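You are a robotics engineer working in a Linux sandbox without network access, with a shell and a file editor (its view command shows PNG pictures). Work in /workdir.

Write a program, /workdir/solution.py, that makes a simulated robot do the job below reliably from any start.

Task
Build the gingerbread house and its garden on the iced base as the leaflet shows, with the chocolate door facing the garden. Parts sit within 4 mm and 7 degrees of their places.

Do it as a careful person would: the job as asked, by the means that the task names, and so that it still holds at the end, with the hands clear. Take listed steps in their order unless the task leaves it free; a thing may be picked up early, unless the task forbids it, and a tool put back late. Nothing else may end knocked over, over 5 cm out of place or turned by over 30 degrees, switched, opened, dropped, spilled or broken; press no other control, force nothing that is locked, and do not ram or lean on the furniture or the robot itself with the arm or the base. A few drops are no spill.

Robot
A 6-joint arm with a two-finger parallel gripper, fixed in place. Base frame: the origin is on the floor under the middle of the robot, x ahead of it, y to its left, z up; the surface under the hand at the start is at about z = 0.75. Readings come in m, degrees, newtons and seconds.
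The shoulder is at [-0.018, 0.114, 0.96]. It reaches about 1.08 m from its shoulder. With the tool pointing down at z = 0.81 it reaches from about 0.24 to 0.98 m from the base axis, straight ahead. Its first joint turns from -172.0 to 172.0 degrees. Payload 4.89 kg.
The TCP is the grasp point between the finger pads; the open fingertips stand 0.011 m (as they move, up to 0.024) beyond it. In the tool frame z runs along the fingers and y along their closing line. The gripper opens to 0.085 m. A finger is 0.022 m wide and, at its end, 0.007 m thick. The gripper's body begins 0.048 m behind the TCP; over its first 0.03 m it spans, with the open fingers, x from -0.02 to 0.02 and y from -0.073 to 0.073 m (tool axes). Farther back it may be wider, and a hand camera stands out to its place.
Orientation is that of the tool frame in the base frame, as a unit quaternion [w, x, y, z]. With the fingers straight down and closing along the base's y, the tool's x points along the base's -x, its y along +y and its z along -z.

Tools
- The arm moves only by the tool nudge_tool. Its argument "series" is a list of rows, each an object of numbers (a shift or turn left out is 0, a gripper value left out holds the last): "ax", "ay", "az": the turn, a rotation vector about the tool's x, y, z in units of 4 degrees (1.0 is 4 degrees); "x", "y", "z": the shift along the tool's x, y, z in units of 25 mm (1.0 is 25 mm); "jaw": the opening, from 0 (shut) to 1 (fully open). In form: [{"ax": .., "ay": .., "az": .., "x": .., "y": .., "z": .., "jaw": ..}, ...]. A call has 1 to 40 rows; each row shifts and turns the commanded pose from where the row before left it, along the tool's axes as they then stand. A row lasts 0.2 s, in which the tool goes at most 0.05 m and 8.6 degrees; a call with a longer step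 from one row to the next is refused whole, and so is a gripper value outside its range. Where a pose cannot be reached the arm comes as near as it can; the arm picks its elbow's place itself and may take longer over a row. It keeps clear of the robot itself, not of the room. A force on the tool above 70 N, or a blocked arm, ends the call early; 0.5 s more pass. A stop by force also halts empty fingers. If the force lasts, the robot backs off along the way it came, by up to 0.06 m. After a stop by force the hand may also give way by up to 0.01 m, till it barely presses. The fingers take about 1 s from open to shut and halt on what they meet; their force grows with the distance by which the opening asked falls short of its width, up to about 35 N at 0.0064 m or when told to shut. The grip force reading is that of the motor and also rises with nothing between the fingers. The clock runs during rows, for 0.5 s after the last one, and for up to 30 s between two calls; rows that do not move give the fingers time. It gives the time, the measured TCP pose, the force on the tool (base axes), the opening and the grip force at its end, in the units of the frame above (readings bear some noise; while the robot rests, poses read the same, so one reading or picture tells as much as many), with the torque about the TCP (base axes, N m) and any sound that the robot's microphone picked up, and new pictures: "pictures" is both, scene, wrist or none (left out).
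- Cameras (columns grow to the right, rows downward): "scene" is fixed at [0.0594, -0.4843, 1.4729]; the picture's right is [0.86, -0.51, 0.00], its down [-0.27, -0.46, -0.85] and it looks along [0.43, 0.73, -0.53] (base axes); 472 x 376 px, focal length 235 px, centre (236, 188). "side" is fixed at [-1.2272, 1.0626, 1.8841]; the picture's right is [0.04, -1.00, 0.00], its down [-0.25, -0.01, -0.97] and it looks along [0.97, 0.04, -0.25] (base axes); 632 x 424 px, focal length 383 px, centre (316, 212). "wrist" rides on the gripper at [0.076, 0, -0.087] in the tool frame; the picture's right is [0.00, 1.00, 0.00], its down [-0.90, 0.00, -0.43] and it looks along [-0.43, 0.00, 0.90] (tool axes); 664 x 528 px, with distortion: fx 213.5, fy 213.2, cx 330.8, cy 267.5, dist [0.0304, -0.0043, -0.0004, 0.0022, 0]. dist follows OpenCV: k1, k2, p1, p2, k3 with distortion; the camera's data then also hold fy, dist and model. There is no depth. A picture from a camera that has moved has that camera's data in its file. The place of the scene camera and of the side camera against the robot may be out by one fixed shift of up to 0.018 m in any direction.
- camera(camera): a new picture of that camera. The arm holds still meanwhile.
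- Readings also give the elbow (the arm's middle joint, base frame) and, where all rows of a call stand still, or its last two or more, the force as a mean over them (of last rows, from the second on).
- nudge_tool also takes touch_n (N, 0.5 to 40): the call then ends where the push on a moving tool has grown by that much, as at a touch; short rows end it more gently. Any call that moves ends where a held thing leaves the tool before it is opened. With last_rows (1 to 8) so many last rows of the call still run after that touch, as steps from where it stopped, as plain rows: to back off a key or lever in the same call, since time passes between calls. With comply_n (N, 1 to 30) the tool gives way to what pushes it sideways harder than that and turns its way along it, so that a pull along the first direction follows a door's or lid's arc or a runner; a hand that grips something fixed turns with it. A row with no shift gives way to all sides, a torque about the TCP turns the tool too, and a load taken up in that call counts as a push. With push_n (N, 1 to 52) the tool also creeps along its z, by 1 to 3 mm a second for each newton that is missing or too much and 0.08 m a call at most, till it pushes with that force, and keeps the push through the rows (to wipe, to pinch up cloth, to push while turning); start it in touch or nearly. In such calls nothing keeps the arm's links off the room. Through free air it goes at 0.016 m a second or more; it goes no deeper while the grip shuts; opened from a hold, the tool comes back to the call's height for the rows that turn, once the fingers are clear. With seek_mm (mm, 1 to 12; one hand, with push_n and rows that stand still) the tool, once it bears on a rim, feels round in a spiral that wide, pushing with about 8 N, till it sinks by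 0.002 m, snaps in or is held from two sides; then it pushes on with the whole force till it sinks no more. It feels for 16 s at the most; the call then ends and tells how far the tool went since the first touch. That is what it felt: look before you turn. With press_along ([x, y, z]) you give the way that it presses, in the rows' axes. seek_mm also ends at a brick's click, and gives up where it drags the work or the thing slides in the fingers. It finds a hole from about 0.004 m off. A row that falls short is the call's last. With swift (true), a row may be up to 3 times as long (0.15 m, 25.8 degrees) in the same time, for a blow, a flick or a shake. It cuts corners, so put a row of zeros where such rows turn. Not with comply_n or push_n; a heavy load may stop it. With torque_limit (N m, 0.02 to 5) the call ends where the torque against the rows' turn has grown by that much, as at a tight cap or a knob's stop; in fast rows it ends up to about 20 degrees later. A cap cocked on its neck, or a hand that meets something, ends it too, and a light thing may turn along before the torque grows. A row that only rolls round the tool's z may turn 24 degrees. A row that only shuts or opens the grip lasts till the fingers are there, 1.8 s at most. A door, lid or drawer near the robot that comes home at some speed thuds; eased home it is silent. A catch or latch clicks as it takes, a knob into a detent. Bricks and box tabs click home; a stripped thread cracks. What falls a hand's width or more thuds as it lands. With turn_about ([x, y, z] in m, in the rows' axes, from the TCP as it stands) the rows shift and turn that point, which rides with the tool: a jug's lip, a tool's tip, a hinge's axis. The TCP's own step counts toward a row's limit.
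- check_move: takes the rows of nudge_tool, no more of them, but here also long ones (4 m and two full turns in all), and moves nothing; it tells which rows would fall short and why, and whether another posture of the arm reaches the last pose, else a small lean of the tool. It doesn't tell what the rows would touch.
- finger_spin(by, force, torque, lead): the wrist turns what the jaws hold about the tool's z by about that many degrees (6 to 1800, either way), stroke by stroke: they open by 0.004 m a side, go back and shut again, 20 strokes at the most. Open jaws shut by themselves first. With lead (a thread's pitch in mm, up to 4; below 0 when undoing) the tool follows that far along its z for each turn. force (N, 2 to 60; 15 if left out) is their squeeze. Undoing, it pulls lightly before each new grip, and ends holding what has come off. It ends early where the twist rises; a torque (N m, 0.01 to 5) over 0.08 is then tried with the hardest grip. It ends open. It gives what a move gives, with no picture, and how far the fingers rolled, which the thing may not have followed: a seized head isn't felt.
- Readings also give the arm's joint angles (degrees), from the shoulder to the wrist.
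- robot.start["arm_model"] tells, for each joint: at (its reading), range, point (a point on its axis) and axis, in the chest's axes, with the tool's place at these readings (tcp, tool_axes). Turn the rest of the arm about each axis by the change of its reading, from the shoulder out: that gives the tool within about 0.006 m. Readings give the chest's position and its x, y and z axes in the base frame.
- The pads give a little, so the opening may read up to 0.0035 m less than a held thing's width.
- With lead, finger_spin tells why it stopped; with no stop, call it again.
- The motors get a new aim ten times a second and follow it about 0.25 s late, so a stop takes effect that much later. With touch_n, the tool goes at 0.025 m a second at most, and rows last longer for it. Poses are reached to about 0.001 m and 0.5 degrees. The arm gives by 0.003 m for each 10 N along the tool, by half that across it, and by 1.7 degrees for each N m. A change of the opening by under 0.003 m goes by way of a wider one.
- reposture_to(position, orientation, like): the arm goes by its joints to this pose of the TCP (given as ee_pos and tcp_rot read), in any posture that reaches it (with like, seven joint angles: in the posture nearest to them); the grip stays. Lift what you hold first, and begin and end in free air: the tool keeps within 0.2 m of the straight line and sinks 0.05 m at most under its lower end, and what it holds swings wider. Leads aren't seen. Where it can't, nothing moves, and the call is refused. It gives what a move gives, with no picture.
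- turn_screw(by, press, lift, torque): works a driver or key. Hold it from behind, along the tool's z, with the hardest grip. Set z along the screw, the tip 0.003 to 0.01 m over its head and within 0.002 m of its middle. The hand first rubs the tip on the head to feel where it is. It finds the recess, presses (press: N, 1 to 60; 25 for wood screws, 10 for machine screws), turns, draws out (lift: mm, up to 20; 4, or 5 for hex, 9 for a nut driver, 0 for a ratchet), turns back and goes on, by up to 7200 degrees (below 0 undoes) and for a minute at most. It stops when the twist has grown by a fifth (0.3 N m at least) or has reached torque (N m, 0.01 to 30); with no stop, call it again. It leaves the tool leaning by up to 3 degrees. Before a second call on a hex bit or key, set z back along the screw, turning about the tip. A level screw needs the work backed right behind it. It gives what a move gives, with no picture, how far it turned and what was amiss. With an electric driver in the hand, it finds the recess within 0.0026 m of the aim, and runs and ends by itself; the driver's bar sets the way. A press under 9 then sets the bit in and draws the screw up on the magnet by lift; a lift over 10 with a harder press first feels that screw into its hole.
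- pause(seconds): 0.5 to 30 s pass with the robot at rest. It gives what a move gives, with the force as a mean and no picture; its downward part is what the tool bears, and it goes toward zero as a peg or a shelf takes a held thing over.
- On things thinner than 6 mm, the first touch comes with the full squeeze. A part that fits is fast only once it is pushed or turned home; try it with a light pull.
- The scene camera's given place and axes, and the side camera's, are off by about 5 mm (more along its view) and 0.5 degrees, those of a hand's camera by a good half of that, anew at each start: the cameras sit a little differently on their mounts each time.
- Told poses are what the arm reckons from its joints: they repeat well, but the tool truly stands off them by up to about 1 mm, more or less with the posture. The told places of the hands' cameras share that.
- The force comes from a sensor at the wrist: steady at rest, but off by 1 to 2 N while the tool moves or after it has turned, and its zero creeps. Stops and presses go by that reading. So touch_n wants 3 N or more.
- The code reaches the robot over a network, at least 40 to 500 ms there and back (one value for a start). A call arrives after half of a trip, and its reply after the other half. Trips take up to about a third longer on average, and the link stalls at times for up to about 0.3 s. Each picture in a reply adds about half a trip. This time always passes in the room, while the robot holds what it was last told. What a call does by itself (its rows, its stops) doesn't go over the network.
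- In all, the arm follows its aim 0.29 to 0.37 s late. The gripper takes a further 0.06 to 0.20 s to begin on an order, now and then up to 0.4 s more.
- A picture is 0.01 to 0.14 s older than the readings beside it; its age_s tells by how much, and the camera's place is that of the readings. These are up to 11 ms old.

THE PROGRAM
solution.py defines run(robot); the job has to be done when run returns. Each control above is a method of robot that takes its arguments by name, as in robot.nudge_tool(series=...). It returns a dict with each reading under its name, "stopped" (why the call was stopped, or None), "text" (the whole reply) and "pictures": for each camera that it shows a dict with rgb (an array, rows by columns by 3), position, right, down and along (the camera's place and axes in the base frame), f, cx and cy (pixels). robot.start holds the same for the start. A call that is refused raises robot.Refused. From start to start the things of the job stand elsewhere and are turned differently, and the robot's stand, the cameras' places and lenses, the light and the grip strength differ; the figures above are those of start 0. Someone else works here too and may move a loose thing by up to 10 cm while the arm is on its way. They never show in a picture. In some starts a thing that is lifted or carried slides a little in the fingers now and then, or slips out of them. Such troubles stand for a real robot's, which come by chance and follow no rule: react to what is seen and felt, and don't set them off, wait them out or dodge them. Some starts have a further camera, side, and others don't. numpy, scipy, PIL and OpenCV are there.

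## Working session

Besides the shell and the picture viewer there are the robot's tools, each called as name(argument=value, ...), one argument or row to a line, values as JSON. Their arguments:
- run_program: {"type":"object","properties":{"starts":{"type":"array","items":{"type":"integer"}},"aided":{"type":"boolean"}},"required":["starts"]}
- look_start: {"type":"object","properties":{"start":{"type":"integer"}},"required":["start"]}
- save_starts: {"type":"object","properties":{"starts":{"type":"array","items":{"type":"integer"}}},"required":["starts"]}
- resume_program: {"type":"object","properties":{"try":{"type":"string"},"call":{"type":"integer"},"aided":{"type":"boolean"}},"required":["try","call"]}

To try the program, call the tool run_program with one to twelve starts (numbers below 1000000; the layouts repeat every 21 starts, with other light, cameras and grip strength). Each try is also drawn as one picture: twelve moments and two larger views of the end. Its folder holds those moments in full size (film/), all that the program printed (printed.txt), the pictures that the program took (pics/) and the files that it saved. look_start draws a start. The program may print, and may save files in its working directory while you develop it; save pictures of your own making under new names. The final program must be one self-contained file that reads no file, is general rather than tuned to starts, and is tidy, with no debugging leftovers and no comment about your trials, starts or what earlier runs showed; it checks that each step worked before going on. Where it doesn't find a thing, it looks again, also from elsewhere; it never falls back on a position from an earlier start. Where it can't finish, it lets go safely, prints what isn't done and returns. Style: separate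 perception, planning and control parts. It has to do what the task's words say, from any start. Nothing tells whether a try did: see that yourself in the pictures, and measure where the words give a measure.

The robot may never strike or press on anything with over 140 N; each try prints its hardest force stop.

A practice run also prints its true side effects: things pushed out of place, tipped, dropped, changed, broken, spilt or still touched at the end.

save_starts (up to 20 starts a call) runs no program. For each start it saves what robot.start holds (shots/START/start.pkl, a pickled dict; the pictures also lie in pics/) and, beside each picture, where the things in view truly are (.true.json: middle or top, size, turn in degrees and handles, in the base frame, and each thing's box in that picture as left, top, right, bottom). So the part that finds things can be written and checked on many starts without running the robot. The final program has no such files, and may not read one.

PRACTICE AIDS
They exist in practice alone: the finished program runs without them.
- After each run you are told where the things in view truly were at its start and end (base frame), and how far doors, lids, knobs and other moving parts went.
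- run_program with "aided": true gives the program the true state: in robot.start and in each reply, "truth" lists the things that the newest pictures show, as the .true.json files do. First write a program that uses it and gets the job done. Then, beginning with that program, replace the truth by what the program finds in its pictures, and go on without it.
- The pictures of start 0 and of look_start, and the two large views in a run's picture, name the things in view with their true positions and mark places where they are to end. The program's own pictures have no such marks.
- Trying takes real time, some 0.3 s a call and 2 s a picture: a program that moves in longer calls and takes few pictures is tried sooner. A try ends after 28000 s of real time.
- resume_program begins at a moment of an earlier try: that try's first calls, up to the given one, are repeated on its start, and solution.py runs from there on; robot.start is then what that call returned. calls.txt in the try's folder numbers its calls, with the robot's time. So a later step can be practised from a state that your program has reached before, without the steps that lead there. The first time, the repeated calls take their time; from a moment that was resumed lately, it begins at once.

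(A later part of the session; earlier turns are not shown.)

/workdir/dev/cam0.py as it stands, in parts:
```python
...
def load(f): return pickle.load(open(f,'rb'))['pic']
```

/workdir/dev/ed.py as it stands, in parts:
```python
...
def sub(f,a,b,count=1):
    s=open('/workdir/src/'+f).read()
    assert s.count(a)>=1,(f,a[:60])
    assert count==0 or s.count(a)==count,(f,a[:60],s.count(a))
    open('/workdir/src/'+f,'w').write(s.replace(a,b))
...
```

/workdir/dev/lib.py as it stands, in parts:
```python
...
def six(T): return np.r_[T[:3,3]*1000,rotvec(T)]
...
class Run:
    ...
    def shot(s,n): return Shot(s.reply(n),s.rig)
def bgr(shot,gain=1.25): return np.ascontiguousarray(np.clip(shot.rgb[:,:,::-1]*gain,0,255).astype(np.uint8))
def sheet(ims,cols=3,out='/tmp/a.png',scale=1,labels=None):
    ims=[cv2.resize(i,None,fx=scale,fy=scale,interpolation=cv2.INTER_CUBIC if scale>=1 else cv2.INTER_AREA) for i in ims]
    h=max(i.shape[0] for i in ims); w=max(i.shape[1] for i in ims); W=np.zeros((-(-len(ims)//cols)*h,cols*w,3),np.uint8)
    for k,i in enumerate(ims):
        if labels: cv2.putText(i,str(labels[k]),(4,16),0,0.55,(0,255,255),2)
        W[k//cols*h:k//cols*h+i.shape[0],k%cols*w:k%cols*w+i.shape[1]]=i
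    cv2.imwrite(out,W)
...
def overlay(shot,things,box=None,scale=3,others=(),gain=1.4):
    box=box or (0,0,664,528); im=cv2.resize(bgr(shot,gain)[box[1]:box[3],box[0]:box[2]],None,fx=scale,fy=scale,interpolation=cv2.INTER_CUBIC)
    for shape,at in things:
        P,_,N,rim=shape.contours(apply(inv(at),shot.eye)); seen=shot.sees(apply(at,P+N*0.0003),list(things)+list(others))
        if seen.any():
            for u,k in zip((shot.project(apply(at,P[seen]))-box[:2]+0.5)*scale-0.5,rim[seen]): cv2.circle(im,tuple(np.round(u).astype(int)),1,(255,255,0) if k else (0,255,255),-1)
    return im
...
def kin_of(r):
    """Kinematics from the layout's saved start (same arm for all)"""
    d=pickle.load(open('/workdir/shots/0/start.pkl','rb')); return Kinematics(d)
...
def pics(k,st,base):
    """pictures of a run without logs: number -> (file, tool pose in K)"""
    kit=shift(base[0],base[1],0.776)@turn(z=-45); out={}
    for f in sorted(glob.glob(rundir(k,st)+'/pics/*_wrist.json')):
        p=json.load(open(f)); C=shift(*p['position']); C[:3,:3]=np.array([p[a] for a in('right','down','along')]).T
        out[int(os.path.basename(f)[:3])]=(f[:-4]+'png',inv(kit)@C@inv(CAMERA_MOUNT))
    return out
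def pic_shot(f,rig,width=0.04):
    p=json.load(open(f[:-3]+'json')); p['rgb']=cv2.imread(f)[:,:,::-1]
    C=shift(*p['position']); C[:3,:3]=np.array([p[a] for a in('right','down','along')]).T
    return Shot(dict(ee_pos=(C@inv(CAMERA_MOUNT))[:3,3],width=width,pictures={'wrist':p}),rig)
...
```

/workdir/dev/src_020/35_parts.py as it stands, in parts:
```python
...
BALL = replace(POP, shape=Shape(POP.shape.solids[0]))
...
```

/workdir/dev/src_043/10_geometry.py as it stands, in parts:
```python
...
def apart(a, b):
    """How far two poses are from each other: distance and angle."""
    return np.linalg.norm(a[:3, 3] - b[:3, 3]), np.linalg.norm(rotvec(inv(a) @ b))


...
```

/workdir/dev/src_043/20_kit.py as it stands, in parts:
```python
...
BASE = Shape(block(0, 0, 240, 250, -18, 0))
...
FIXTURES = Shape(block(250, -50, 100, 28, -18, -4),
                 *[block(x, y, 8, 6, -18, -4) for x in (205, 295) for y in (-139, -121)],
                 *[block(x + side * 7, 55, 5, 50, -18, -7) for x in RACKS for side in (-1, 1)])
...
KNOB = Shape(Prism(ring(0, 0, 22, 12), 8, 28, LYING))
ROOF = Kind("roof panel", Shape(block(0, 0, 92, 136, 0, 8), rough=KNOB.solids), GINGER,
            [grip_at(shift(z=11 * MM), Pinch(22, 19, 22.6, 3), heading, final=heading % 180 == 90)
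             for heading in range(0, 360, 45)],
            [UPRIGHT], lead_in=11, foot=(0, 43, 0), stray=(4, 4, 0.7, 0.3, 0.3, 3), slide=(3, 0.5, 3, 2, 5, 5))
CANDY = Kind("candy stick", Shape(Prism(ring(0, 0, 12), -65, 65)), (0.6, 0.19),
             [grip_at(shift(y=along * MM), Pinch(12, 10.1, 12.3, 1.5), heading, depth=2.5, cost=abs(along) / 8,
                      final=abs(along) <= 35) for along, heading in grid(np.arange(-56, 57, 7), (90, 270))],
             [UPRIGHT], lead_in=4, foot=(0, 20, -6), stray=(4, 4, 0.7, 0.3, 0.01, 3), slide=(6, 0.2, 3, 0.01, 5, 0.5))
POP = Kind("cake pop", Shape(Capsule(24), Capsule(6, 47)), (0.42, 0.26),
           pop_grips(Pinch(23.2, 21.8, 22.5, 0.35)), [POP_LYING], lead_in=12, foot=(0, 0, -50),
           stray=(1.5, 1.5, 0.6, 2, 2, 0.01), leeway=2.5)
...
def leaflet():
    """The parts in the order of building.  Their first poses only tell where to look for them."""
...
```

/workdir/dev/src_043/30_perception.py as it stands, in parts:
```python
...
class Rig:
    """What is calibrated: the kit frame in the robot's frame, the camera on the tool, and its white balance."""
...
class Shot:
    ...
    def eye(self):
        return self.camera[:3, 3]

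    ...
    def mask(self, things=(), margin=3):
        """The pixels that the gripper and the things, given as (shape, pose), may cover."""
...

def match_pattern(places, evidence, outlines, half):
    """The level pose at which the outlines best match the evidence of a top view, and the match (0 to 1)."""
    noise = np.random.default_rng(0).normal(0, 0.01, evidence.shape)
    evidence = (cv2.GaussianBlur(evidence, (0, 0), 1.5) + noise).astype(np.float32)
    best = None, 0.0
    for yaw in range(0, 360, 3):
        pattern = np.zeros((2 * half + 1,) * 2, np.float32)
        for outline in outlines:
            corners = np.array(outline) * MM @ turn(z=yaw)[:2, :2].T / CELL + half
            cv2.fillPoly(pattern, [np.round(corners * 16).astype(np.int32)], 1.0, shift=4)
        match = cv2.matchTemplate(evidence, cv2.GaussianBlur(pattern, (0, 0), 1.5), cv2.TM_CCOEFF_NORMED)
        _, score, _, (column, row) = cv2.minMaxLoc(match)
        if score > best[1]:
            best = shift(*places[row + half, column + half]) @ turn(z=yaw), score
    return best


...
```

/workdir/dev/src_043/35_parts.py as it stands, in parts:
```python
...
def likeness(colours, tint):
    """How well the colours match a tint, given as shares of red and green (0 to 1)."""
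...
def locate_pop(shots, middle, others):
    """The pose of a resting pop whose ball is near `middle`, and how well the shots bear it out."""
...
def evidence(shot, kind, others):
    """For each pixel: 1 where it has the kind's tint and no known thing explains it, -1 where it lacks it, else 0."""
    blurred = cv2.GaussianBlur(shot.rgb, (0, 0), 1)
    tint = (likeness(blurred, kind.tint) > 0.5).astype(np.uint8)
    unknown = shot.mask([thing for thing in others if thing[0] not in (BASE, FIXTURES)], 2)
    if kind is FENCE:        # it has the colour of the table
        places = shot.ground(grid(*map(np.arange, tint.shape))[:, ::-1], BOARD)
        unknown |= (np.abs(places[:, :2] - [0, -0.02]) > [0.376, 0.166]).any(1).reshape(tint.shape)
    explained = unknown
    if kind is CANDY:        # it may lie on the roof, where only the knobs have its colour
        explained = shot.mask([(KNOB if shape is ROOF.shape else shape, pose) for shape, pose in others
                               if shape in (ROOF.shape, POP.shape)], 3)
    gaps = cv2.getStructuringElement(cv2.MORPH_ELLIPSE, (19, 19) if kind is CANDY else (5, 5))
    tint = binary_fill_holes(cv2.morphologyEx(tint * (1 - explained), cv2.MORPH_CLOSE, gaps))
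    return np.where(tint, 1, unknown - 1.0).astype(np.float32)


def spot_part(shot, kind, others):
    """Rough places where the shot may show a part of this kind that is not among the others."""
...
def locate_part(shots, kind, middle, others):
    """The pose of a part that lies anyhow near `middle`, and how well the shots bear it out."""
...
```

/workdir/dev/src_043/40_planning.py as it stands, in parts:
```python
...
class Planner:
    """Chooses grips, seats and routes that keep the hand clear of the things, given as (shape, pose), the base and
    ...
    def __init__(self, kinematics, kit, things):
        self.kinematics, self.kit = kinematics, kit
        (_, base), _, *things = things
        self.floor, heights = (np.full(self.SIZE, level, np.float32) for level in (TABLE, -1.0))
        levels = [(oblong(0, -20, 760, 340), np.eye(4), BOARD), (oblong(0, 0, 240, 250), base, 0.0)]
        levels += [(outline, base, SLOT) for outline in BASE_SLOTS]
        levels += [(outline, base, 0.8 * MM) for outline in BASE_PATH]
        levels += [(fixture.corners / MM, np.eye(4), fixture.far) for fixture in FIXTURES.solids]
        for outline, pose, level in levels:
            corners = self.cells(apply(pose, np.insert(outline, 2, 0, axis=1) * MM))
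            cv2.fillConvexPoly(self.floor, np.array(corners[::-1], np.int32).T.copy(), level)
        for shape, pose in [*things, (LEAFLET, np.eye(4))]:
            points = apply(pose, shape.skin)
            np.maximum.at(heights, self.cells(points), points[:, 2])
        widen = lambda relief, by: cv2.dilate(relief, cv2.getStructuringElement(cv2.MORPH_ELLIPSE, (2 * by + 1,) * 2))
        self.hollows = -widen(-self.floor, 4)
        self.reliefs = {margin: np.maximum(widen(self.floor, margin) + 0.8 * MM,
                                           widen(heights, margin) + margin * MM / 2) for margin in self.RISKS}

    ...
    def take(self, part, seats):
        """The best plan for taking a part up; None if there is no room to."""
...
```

```bash
cd /workdir/dev; cat ed.py; python3 - <<'EOF'
from ed import *
sub('35_parts.py','''    explained = unknown
    if kind is CANDY:        # it may lie on the roof, where only the knobs have its colour
        explained = shot.mask([(KNOB if shape is ROOF.shape else shape, pose) for shape, pose in others
                               if shape in (ROOF.shape, POP.shape)], 3)
    gaps = cv2.getStructuringElement(cv2.MORPH_ELLIPSE, (19, 19) if kind is CANDY else (5, 5))
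    tint = binary_fill_holes(cv2.morphologyEx(tint * (1 - explained), cv2.MORPH_CLOSE, gaps))
    return np.where(tint, 1, unknown - 1.0).astype(np.float32)
''','''    explained, spread, gaps = unknown, 5, 5
    if kind is CANDY:        # its stripes are thin, and it may lie on other things, of which only two have its colour
        reddish = {ROOF.shape: KNOB, POP.shape: BALL.shape}
        explained = shot.mask([(reddish[shape], pose) for shape, pose in others if shape in reddish], 2)
        spread, gaps = 21, 17
    tint = binary_fill_holes(cv2.erode(cv2.dilate(tint * (1 - explained), disc(spread)), disc(gaps)))
    return np.where(tint, 1, unknown - 1.0).astype(np.float32)
''')
sub('30_perception.py','''def match_pattern(''','''def disc(size):
    return cv2.getStructuringElement(cv2.MORPH_ELLIPSE, (size, size))


def match_pattern(''')
sub('40_planning.py','''cv2.dilate(relief, cv2.getStructuringElement(cv2.MORPH_ELLIPSE, (2 * by + 1,) * 2))''','''cv2.dilate(relief, disc(2 * by + 1))''')
EOF
cat > /tmp/t.py <<'EOF'
from lib import *
rig=Rig(*pickle.load(open('/tmp/rig235.pkl','rb')))
P=pics(43,235,(0.5,0.3))
parts=leaflet()
for p in parts[:6]: p.pose=p.seats[0]
th=[(BASE,np.eye(4)),(FIXTURES,np.eye(4))]+[(p.kind.shape,p.pose) for p in parts if not p.missing and p.kind is not CANDY]
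# the pops as first seen
S0=[pic_shot(P[n][0],rig) for n in list(P)[6:16]]
pops=[]
for a in (0,4,5):
  for m in spot_part(S0[a],POP,th[:2]):
    pop=locate_pop(S0[a:a+4],m,th[:2]); print(a,m,six(pop[0]),pop[1])
    if pop[1]>0.6 and all(apart(pop[0],q)[0]>0.02 for q in pops): pops.append(pop[0])
th+=[(POP.shape,q) for q in pops]; pickle.dump(pops,open('/tmp/pops235.pkl','wb'))
ims=[]; S={n:pic_shot(P[n][0],rig) for n in (263,264,270,271,272)}
for n in (263,264,270):
    s=S[n]; print(spot_part(s,CANDY,th))
    e=evidence(s,CANDY,th)
    ims+=[bgr(s)[120:300,150:400],cv2.cvtColor((e*127+127).astype(np.uint8),cv2.COLOR_GRAY2BGR)[120:300,150:400]]
pose,sup=locate_part([S[263],S[264],S[270]],CANDY,spot_part(S[263],CANDY,th)[0],th); print(six(pose),sup)
ims.append(overlay(S[263],[(CANDY.shape,pose)],(150,120,400,300),1))
sheet(ims,4,scale=1.6)
parts[6].pose=pose
pl=Planner(kin_of(None),rig.kit,th); plan=pl.take(parts[6],parts[6].seats); print(plan and (CANDY.grips.index(plan.grip),plan.cost,plan.opening,plan.rest))
EOF
python3 - < /tmp/t.py
```

```text
import re
def sub(f,a,b,count=1):
    s=open('/workdir/src/'+f).read()
    assert s.count(a)>=1,(f,a[:60])
    assert count==0 or s.count(a)==count,(f,a[:60],s.count(a))
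    open('/workdir/src/'+f,'w').write(s.replace(a,b))
def swap(f,start,end,new):
    """replace from the line that begins with start up to (not including) end"""
    s=open('/workdir/src/'+f).read()
    assert s.count(start)==1,(f,start,s.count(start))
    i=s.index(start); j=len(s) if end is None else s.index(end,i+len(start))
    open('/workdir/src/'+f,'w').write(s[:i]+new+s[j:])
0 [ 0.19 -0.09 -0.02] [187.84 -91.45  -5.72  85.25 -46.28   0.00] 0.98
0 [-0.02 -0.20 -0.01] [ -20.42 -204.72  -13.02   79.97  -43.42    0.00] 0.8561151079136691
4 [ 0.19 -0.09 -0.01] [188.01 -91.09  -6.00  86.60 -50.00   0.00] 0.961038961038961
4 [-0.02 -0.20 -0.01] [ -20.50 -204.90  -13.35   79.97  -43.42    0.00] 0.975
5 [ 0.19 -0.09 -0.01] [188.07 -91.00  -6.07  85.26 -52.25   0.00] 0.9423076923076923
5 [-0.30 -0.12  0.01] [-320.21 -111.19   -0.63   66.25   43.03    0.00] 0.5471698113207547
5 [-0.19 -0.11  0.01] [-194.87 -109.47   -4.06   66.34   48.20    0.00] 0.5777777777777777
5 [-0.02 -0.21 -0.00] [ -20.47 -204.93  -13.58   77.34  -41.99    0.00] 0.9933333333333333
[array([ 0.22, -0.09,  0.00]), array([-0.05, -0.01,  0.06])]
[array([ 0.22, -0.09,  0.00]), array([-0.04, -0.01,  0.07])]
[array([ 0.22, -0.09,  0.00]), array([-0.00,  0.01,  0.10])]
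[221.09 -90.31   0.32   8.80   5.74  66.13] 0.8353658536585366
(14, np.float64(7.22279259661641), 0.024, None)
```

View /tmp/a.png

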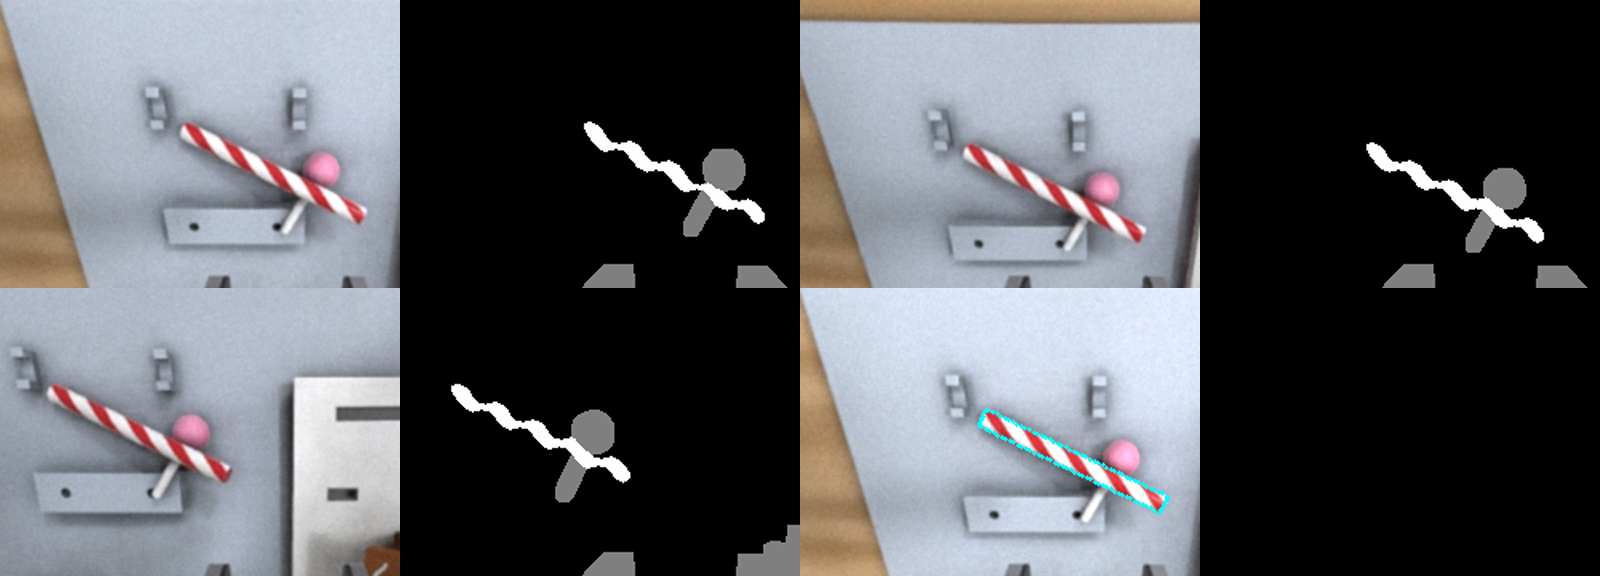

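```bash
cd /workdir/dev; cat > /tmp/t.py <<'EOF'
from lib import *
rig=Rig(*pickle.load(open('/tmp/rig235.pkl','rb')))
P=pics(43,235,(0.5,0.3))
parts=leaflet()
for p in parts[:6]: p.pose=p.seats[0]
th=[(BASE,np.eye(4)),(FIXTURES,np.eye(4))]+[(p.kind.shape,p.pose) for p in parts if not p.missing and p.kind is not CANDY]
th+=[(POP.shape,q) for q in pickle.load(open('/tmp/pops235.pkl','rb'))]
ims=[]
for n in (263,268,270):
    s=pic_shot(P[n][0],rig); e=evidence(s,CANDY,th); im=bgr(s); l=likeness(cv2.GaussianBlur(s.rgb,(0,0),1),CANDY.tint)>0.5
    im2=im.copy(); im2[e>0]=(255,255,0); im2[l]=(0,255,255); ims+=[im,im2]
    print(spot_part(s,CANDY,th))
sheet(ims[::2]+ims[1::2],3,scale=0.75)
EOF
python3 - < /tmp/t.py
```

```text
[array([ 0.22, -0.09,  0.00]), array([-0.05, -0.01,  0.06])]
[array([ 0.20, -0.08,  0.00]), array([ 0.24, -0.11,  0.00])]
[array([ 0.22, -0.09,  0.00]), array([-0.00,  0.01,  0.10])]
```

View /tmp/a.png

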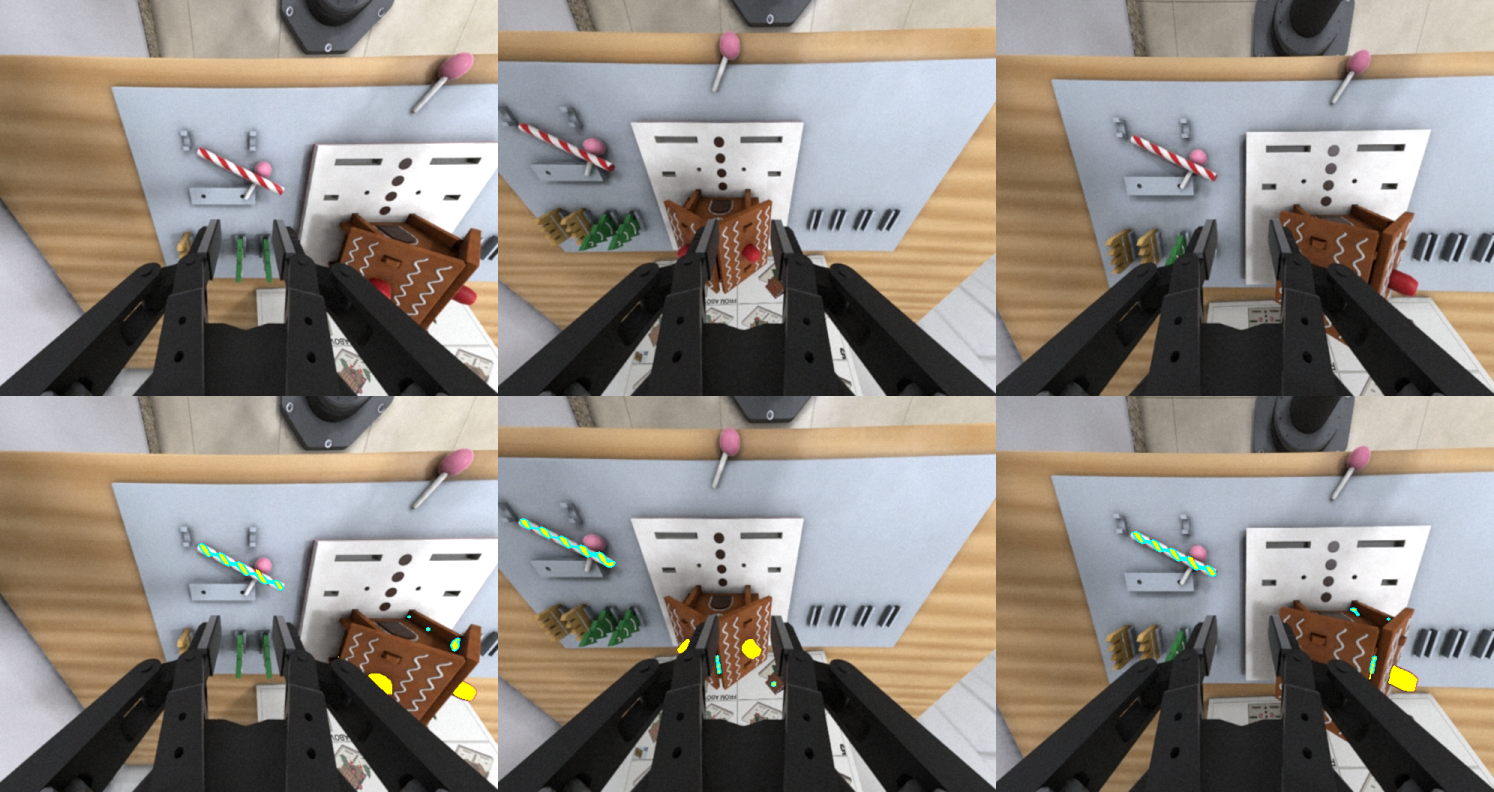

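```bash
cd /workdir/dev; python3 - <<'EOF'
from ed import *
sub('35_parts.py','''        explained = shot.mask([(reddish[shape], pose) for shape, pose in others if shape in reddish], 2)
''','''        explained = shot.mask([(reddish[shape], pose) for shape, pose in others if shape in reddish], 2)
        explained |= blurred[..., 0] < 70
''')
EOF
python3 - < /tmp/t.py; ./build.sh
```

```text
[array([ 0.22, -0.09,  0.00])]
[array([ 0.20, -0.08,  0.00]), array([ 0.24, -0.11,  0.00])]
[array([ 0.22, -0.09,  0.00])]
```

run_program(
  starts=[232,241,235],
  aided=true,
)

```text
start 232: the program ran to its end; ended at 1093 s after 399 calls; force stops 0; side effects: none; picture: runs/044_start232/film.png
truly, at the start (base frame, m): gingerbread wall middle [0.552, 0.53, 0.794], turned -135.0 degrees; door gable middle [0.483, 0.599, 0.808], turned -135.0 degrees; roof panel middle [0.424, 0.424, 0.772], turned 135.0 degrees; biscuit tree middle [0.806, 0.276, 0.799], turned -135.0 degrees; biscuit fence middle [0.873, 0.209, 0.78], turned -135.0 degrees; cake pop middle [0.558, 0.193, 0.766], turned -113.0 degrees; gingerbread wall middle [0.52, 0.562, 0.794], turned -135.0 degrees; plain gable middle [0.449, 0.633, 0.808], turned -135.0 degrees; roof panel middle [0.336, 0.513, 0.772], turned 135.0 degrees; biscuit tree middle [0.838, 0.244, 0.799], turned -135.0 degrees; biscuit fence middle [0.905, 0.177, 0.78], turned -135.0 degrees; cake pop middle [0.8, 0.317, 0.766], turned 134.0 degrees; candy stick middle [0.725, 0.095, 0.77], turned 45.0 degrees; iced base middle [0.64, 0.364, 0.767], turned -45.0 degrees; grey pastry board middle [0.626, 0.35, 0.761], turned -45.0 degrees
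truly, at the end (base frame, m): gingerbread wall middle [0.698, 0.362, 0.801], turned -135.0 degrees; door gable middle [0.637, 0.361, 0.826], turned -45.0 degrees; roof panel middle [0.701, 0.36, 0.859], turned 135.0 degrees; biscuit tree middle [0.544, 0.39, 0.806], turned 135.0 degrees; biscuit fence middle [0.523, 0.335, 0.787], turned 135.0 degrees; cake pop middle [0.625, 0.298, 0.796], turned 111.0 degrees; gingerbread wall middle [0.638, 0.423, 0.801], turned -135.0 degrees; plain gable middle [0.698, 0.423, 0.826], turned 135.0 degrees; roof panel middle [0.636, 0.425, 0.859], turned 135.0 degrees; biscuit tree middle [0.666, 0.268, 0.806], turned -45.0 degrees; biscuit fence middle [0.611, 0.248, 0.787], turned -45.0 degrees; cake pop middle [0.574, 0.349, 0.796], turned 144.0 degrees; candy stick middle [0.667, 0.392, 0.884], turned 135.0 degrees; iced base middle [0.64, 0.364, 0.767], turned -45.0 degrees; grey pastry board middle [0.626, 0.35, 0.761], turned -45.0 degrees; gingerbread leaflet middle [0.855, 0.587, 0.883], turned -34.0 degrees
The house and its garden are built.

start 241: the program ran to its end; ended at 947 s after 399 calls; force stops 0; side effects: none; picture: runs/044_start241/film.png
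truly, at the start (base frame, m): gingerbread wall middle [0.481, 0.389, 0.794], turned -135.0 degrees; door gable middle [0.413, 0.457, 0.808], turned -135.0 degrees; roof panel middle [0.354, 0.283, 0.772], turned 135.0 degrees; biscuit tree middle [0.735, 0.134, 0.799], turned -135.0 degrees; biscuit fence middle [0.803, 0.067, 0.78], turned -135.0 degrees; cake pop middle [0.653, 0.028, 0.766], turned -129.0 degrees; gingerbread wall middle [0.449, 0.421, 0.794], turned -135.0 degrees; plain gable middle [0.378, 0.491, 0.808], turned -135.0 degrees; roof panel middle [0.265, 0.371, 0.772], turned 135.0 degrees; biscuit tree middle [0.767, 0.103, 0.799], turned -135.0 degrees; biscuit fence middle [0.834, 0.035, 0.78], turned -135.0 degrees; cake pop middle [0.582, -0.019, 0.766], turned 41.0 degrees; candy stick middle [0.654, -0.046, 0.77], turned 45.0 degrees
truly, at the end (base frame, m): gingerbread wall middle [0.628, 0.221, 0.801], turned -135.0 degrees; door gable middle [0.566, 0.219, 0.826], turned -45.0 degrees; roof panel middle [0.63, 0.218, 0.859], turned 135.0 degrees; biscuit tree middle [0.473, 0.248, 0.806], turned 135.0 degrees; biscuit fence middle [0.452, 0.194, 0.787], turned 135.0 degrees; cake pop middle [0.503, 0.208, 0.796], turned 156.0 degrees; gingerbread wall middle [0.567, 0.281, 0.801], turned -135.0 degrees; plain gable middle [0.628, 0.281, 0.826], turned 135.0 degrees; roof panel middle [0.565, 0.283, 0.859], turned 135.0 degrees; biscuit tree middle [0.594, 0.126, 0.806], turned -45.0 degrees; biscuit fence middle [0.54, 0.107, 0.787], turned -45.0 degrees; cake pop middle [0.554, 0.156, 0.796], turned 129.0 degrees; candy stick middle [0.597, 0.25, 0.884], turned 135.0 degrees; iced base middle [0.569, 0.223, 0.767], turned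 -45.0 degrees; grey pastry board middle [0.555, 0.209, 0.761], turned -45.0 degrees; gingerbread leaflet middle [0.76, 0.432, 0.883], turned -42.0 degrees
The house and its garden are built.

start 235: the program ran to its end; ended at 1171 s after 459 calls; force stops 0; side effects: none; picture: runs/044_start235/film.png
truly, at the start (base frame, m): gingerbread wall middle [0.481, 0.53, 0.794], turned -135.0 degrees; door gable middle [0.413, 0.599, 0.808], turned -135.0 degrees; roof panel middle [0.354, 0.424, 0.772], turned 135.0 degrees; biscuit tree middle [0.735, 0.276, 0.799], turned -135.0 degrees; biscuit fence middle [0.803, 0.209, 0.78], turned -135.0 degrees; cake pop middle [0.655, 0.172, 0.773], turned -74.0 degrees; gingerbread wall middle [0.449, 0.562, 0.794], turned -135.0 degrees; plain gable middle [0.378, 0.633, 0.808], turned -135.0 degrees; roof panel middle [0.265, 0.513, 0.772], turned 135.0 degrees; biscuit tree middle [0.767, 0.244, 0.799], turned -135.0 degrees; biscuit fence middle [0.834, 0.177, 0.78], turned -135.0 degrees; cake pop middle [0.428, 0.239, 0.761], turned -81.0 degrees; candy stick middle [0.654, 0.095, 0.77], turned 45.0 degrees; iced base middle [0.569, 0.364, 0.767], turned -45.0 degrees; grey pastry board middle [0.555, 0.35, 0.761], turned -45.0 degrees
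truly, at the end (base frame, m): gingerbread wall middle [0.628, 0.362, 0.801], turned -135.0 degrees; door gable middle [0.566, 0.361, 0.826], turned -45.0 degrees; roof panel middle [0.63, 0.36, 0.859], turned 135.0 degrees; biscuit tree middle [0.473, 0.39, 0.806], turned 135.0 degrees; biscuit fence middle [0.453, 0.335, 0.787], turned 135.0 degrees; cake pop middle [0.502, 0.349, 0.796], turned 160.0 degrees; gingerbread wall middle [0.567, 0.423, 0.801], turned -135.0 degrees; plain gable middle [0.628, 0.423, 0.826], turned 135.0 degrees; roof panel middle [0.565, 0.425, 0.859], turned 135.0 degrees; biscuit tree middle [0.595, 0.268, 0.806], turned -45.0 degrees; biscuit fence middle [0.54, 0.247, 0.787], turned -45.0 degrees; cake pop middle [0.553, 0.298, 0.796], turned 56.0 degrees; candy stick middle [0.597, 0.392, 0.884], turned 135.0 degrees; iced base middle [0.569, 0.364, 0.767], turned -45.0 degrees; grey pastry board middle [0.555, 0.35, 0.761], turned -45.0 degrees; gingerbread leaflet middle [0.747, 0.573, 0.883], turned -42.0 degrees
The house and its garden are built.
```

```bash
cd /workdir/dev; cat brief.sh; for s in 232 241 235; do echo "== $s"; ./brief.sh 044 $s | cut -c1-170 | tail -50; done
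```

```text
#!/bin/bash
# brief.sh RUN [START]: one line a part, with troubles
for d in /workdir/runs/$(printf %03d $1)_start${2:-*}; do echo "## $d"; python3 - $d <<'P'
import sys,re
n=0; cur=''
for l in open(sys.argv[1]+'/log.txt'):
    l=l.rstrip()
    if l.startswith('  #'):
        n=int(l.split()[0][1:])
        if 'left the tool' in l: cur+=f' L#{n}'
        if 'crash' in l: cur+=f' CRASH#{n}'
        if 'thud' in l: cur+=f' THUD#{n}'
    elif l.startswith('====='): print(cur); cur=l[6:]+f'#{n+1}:'
    elif l.startswith('fit'): cur+=' fit(%s,g%s%s)'%(re.search(r'\] ([\d.]+) grip',l)[1][:4],re.search(r'grip (\d+)',l)[1],'' if l.endswith('None') else 'D')
    elif l.startswith('   align'): cur+=' a'+l.split()[1]
    elif l.startswith('trouble') or l.startswith('TROUBLE'): cur+=f' [#{n} {l.split(" ",1)[1][:36]}]'
    elif l.startswith('search'): cur+=' search(%s)'%l.split()[-1][:4]
    elif l.startswith('door'): cur+=' door(%s)'%l.split()[-1][:4]
    elif l.startswith('   landing'): cur+=' land'
    elif l.startswith('   inspect'): cur+=' i'+l.split()[-1][:4]
    elif l.startswith('real time'): cur+=' | '+l[:32]
    elif l.startswith('Traceback'): cur+=' TRACEBACK'
print(cur)
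P
done
== 232
## /workdir/runs/036_start232
== 241
## /workdir/runs/036_start241
== 235
## /workdir/runs/036_start235Traceback (most recent call last):
  File "<stdin>", line 3, in <module>
FileNotFoundError: [Errno 2] No such file or directory: '/workdir/runs/036_start232/log.txt'
Traceback (most recent call last):
  File "<stdin>", line 3, in <module>
FileNotFoundError: [Errno 2] No such file or directory: '/workdir/runs/036_start241/log.txt'
Traceback (most recent call last):
  File "<stdin>", line 3, in <module>
FileNotFoundError: [Errno 2] No such file or directory: '/workdir/runs/036_start235/log.txt'
```

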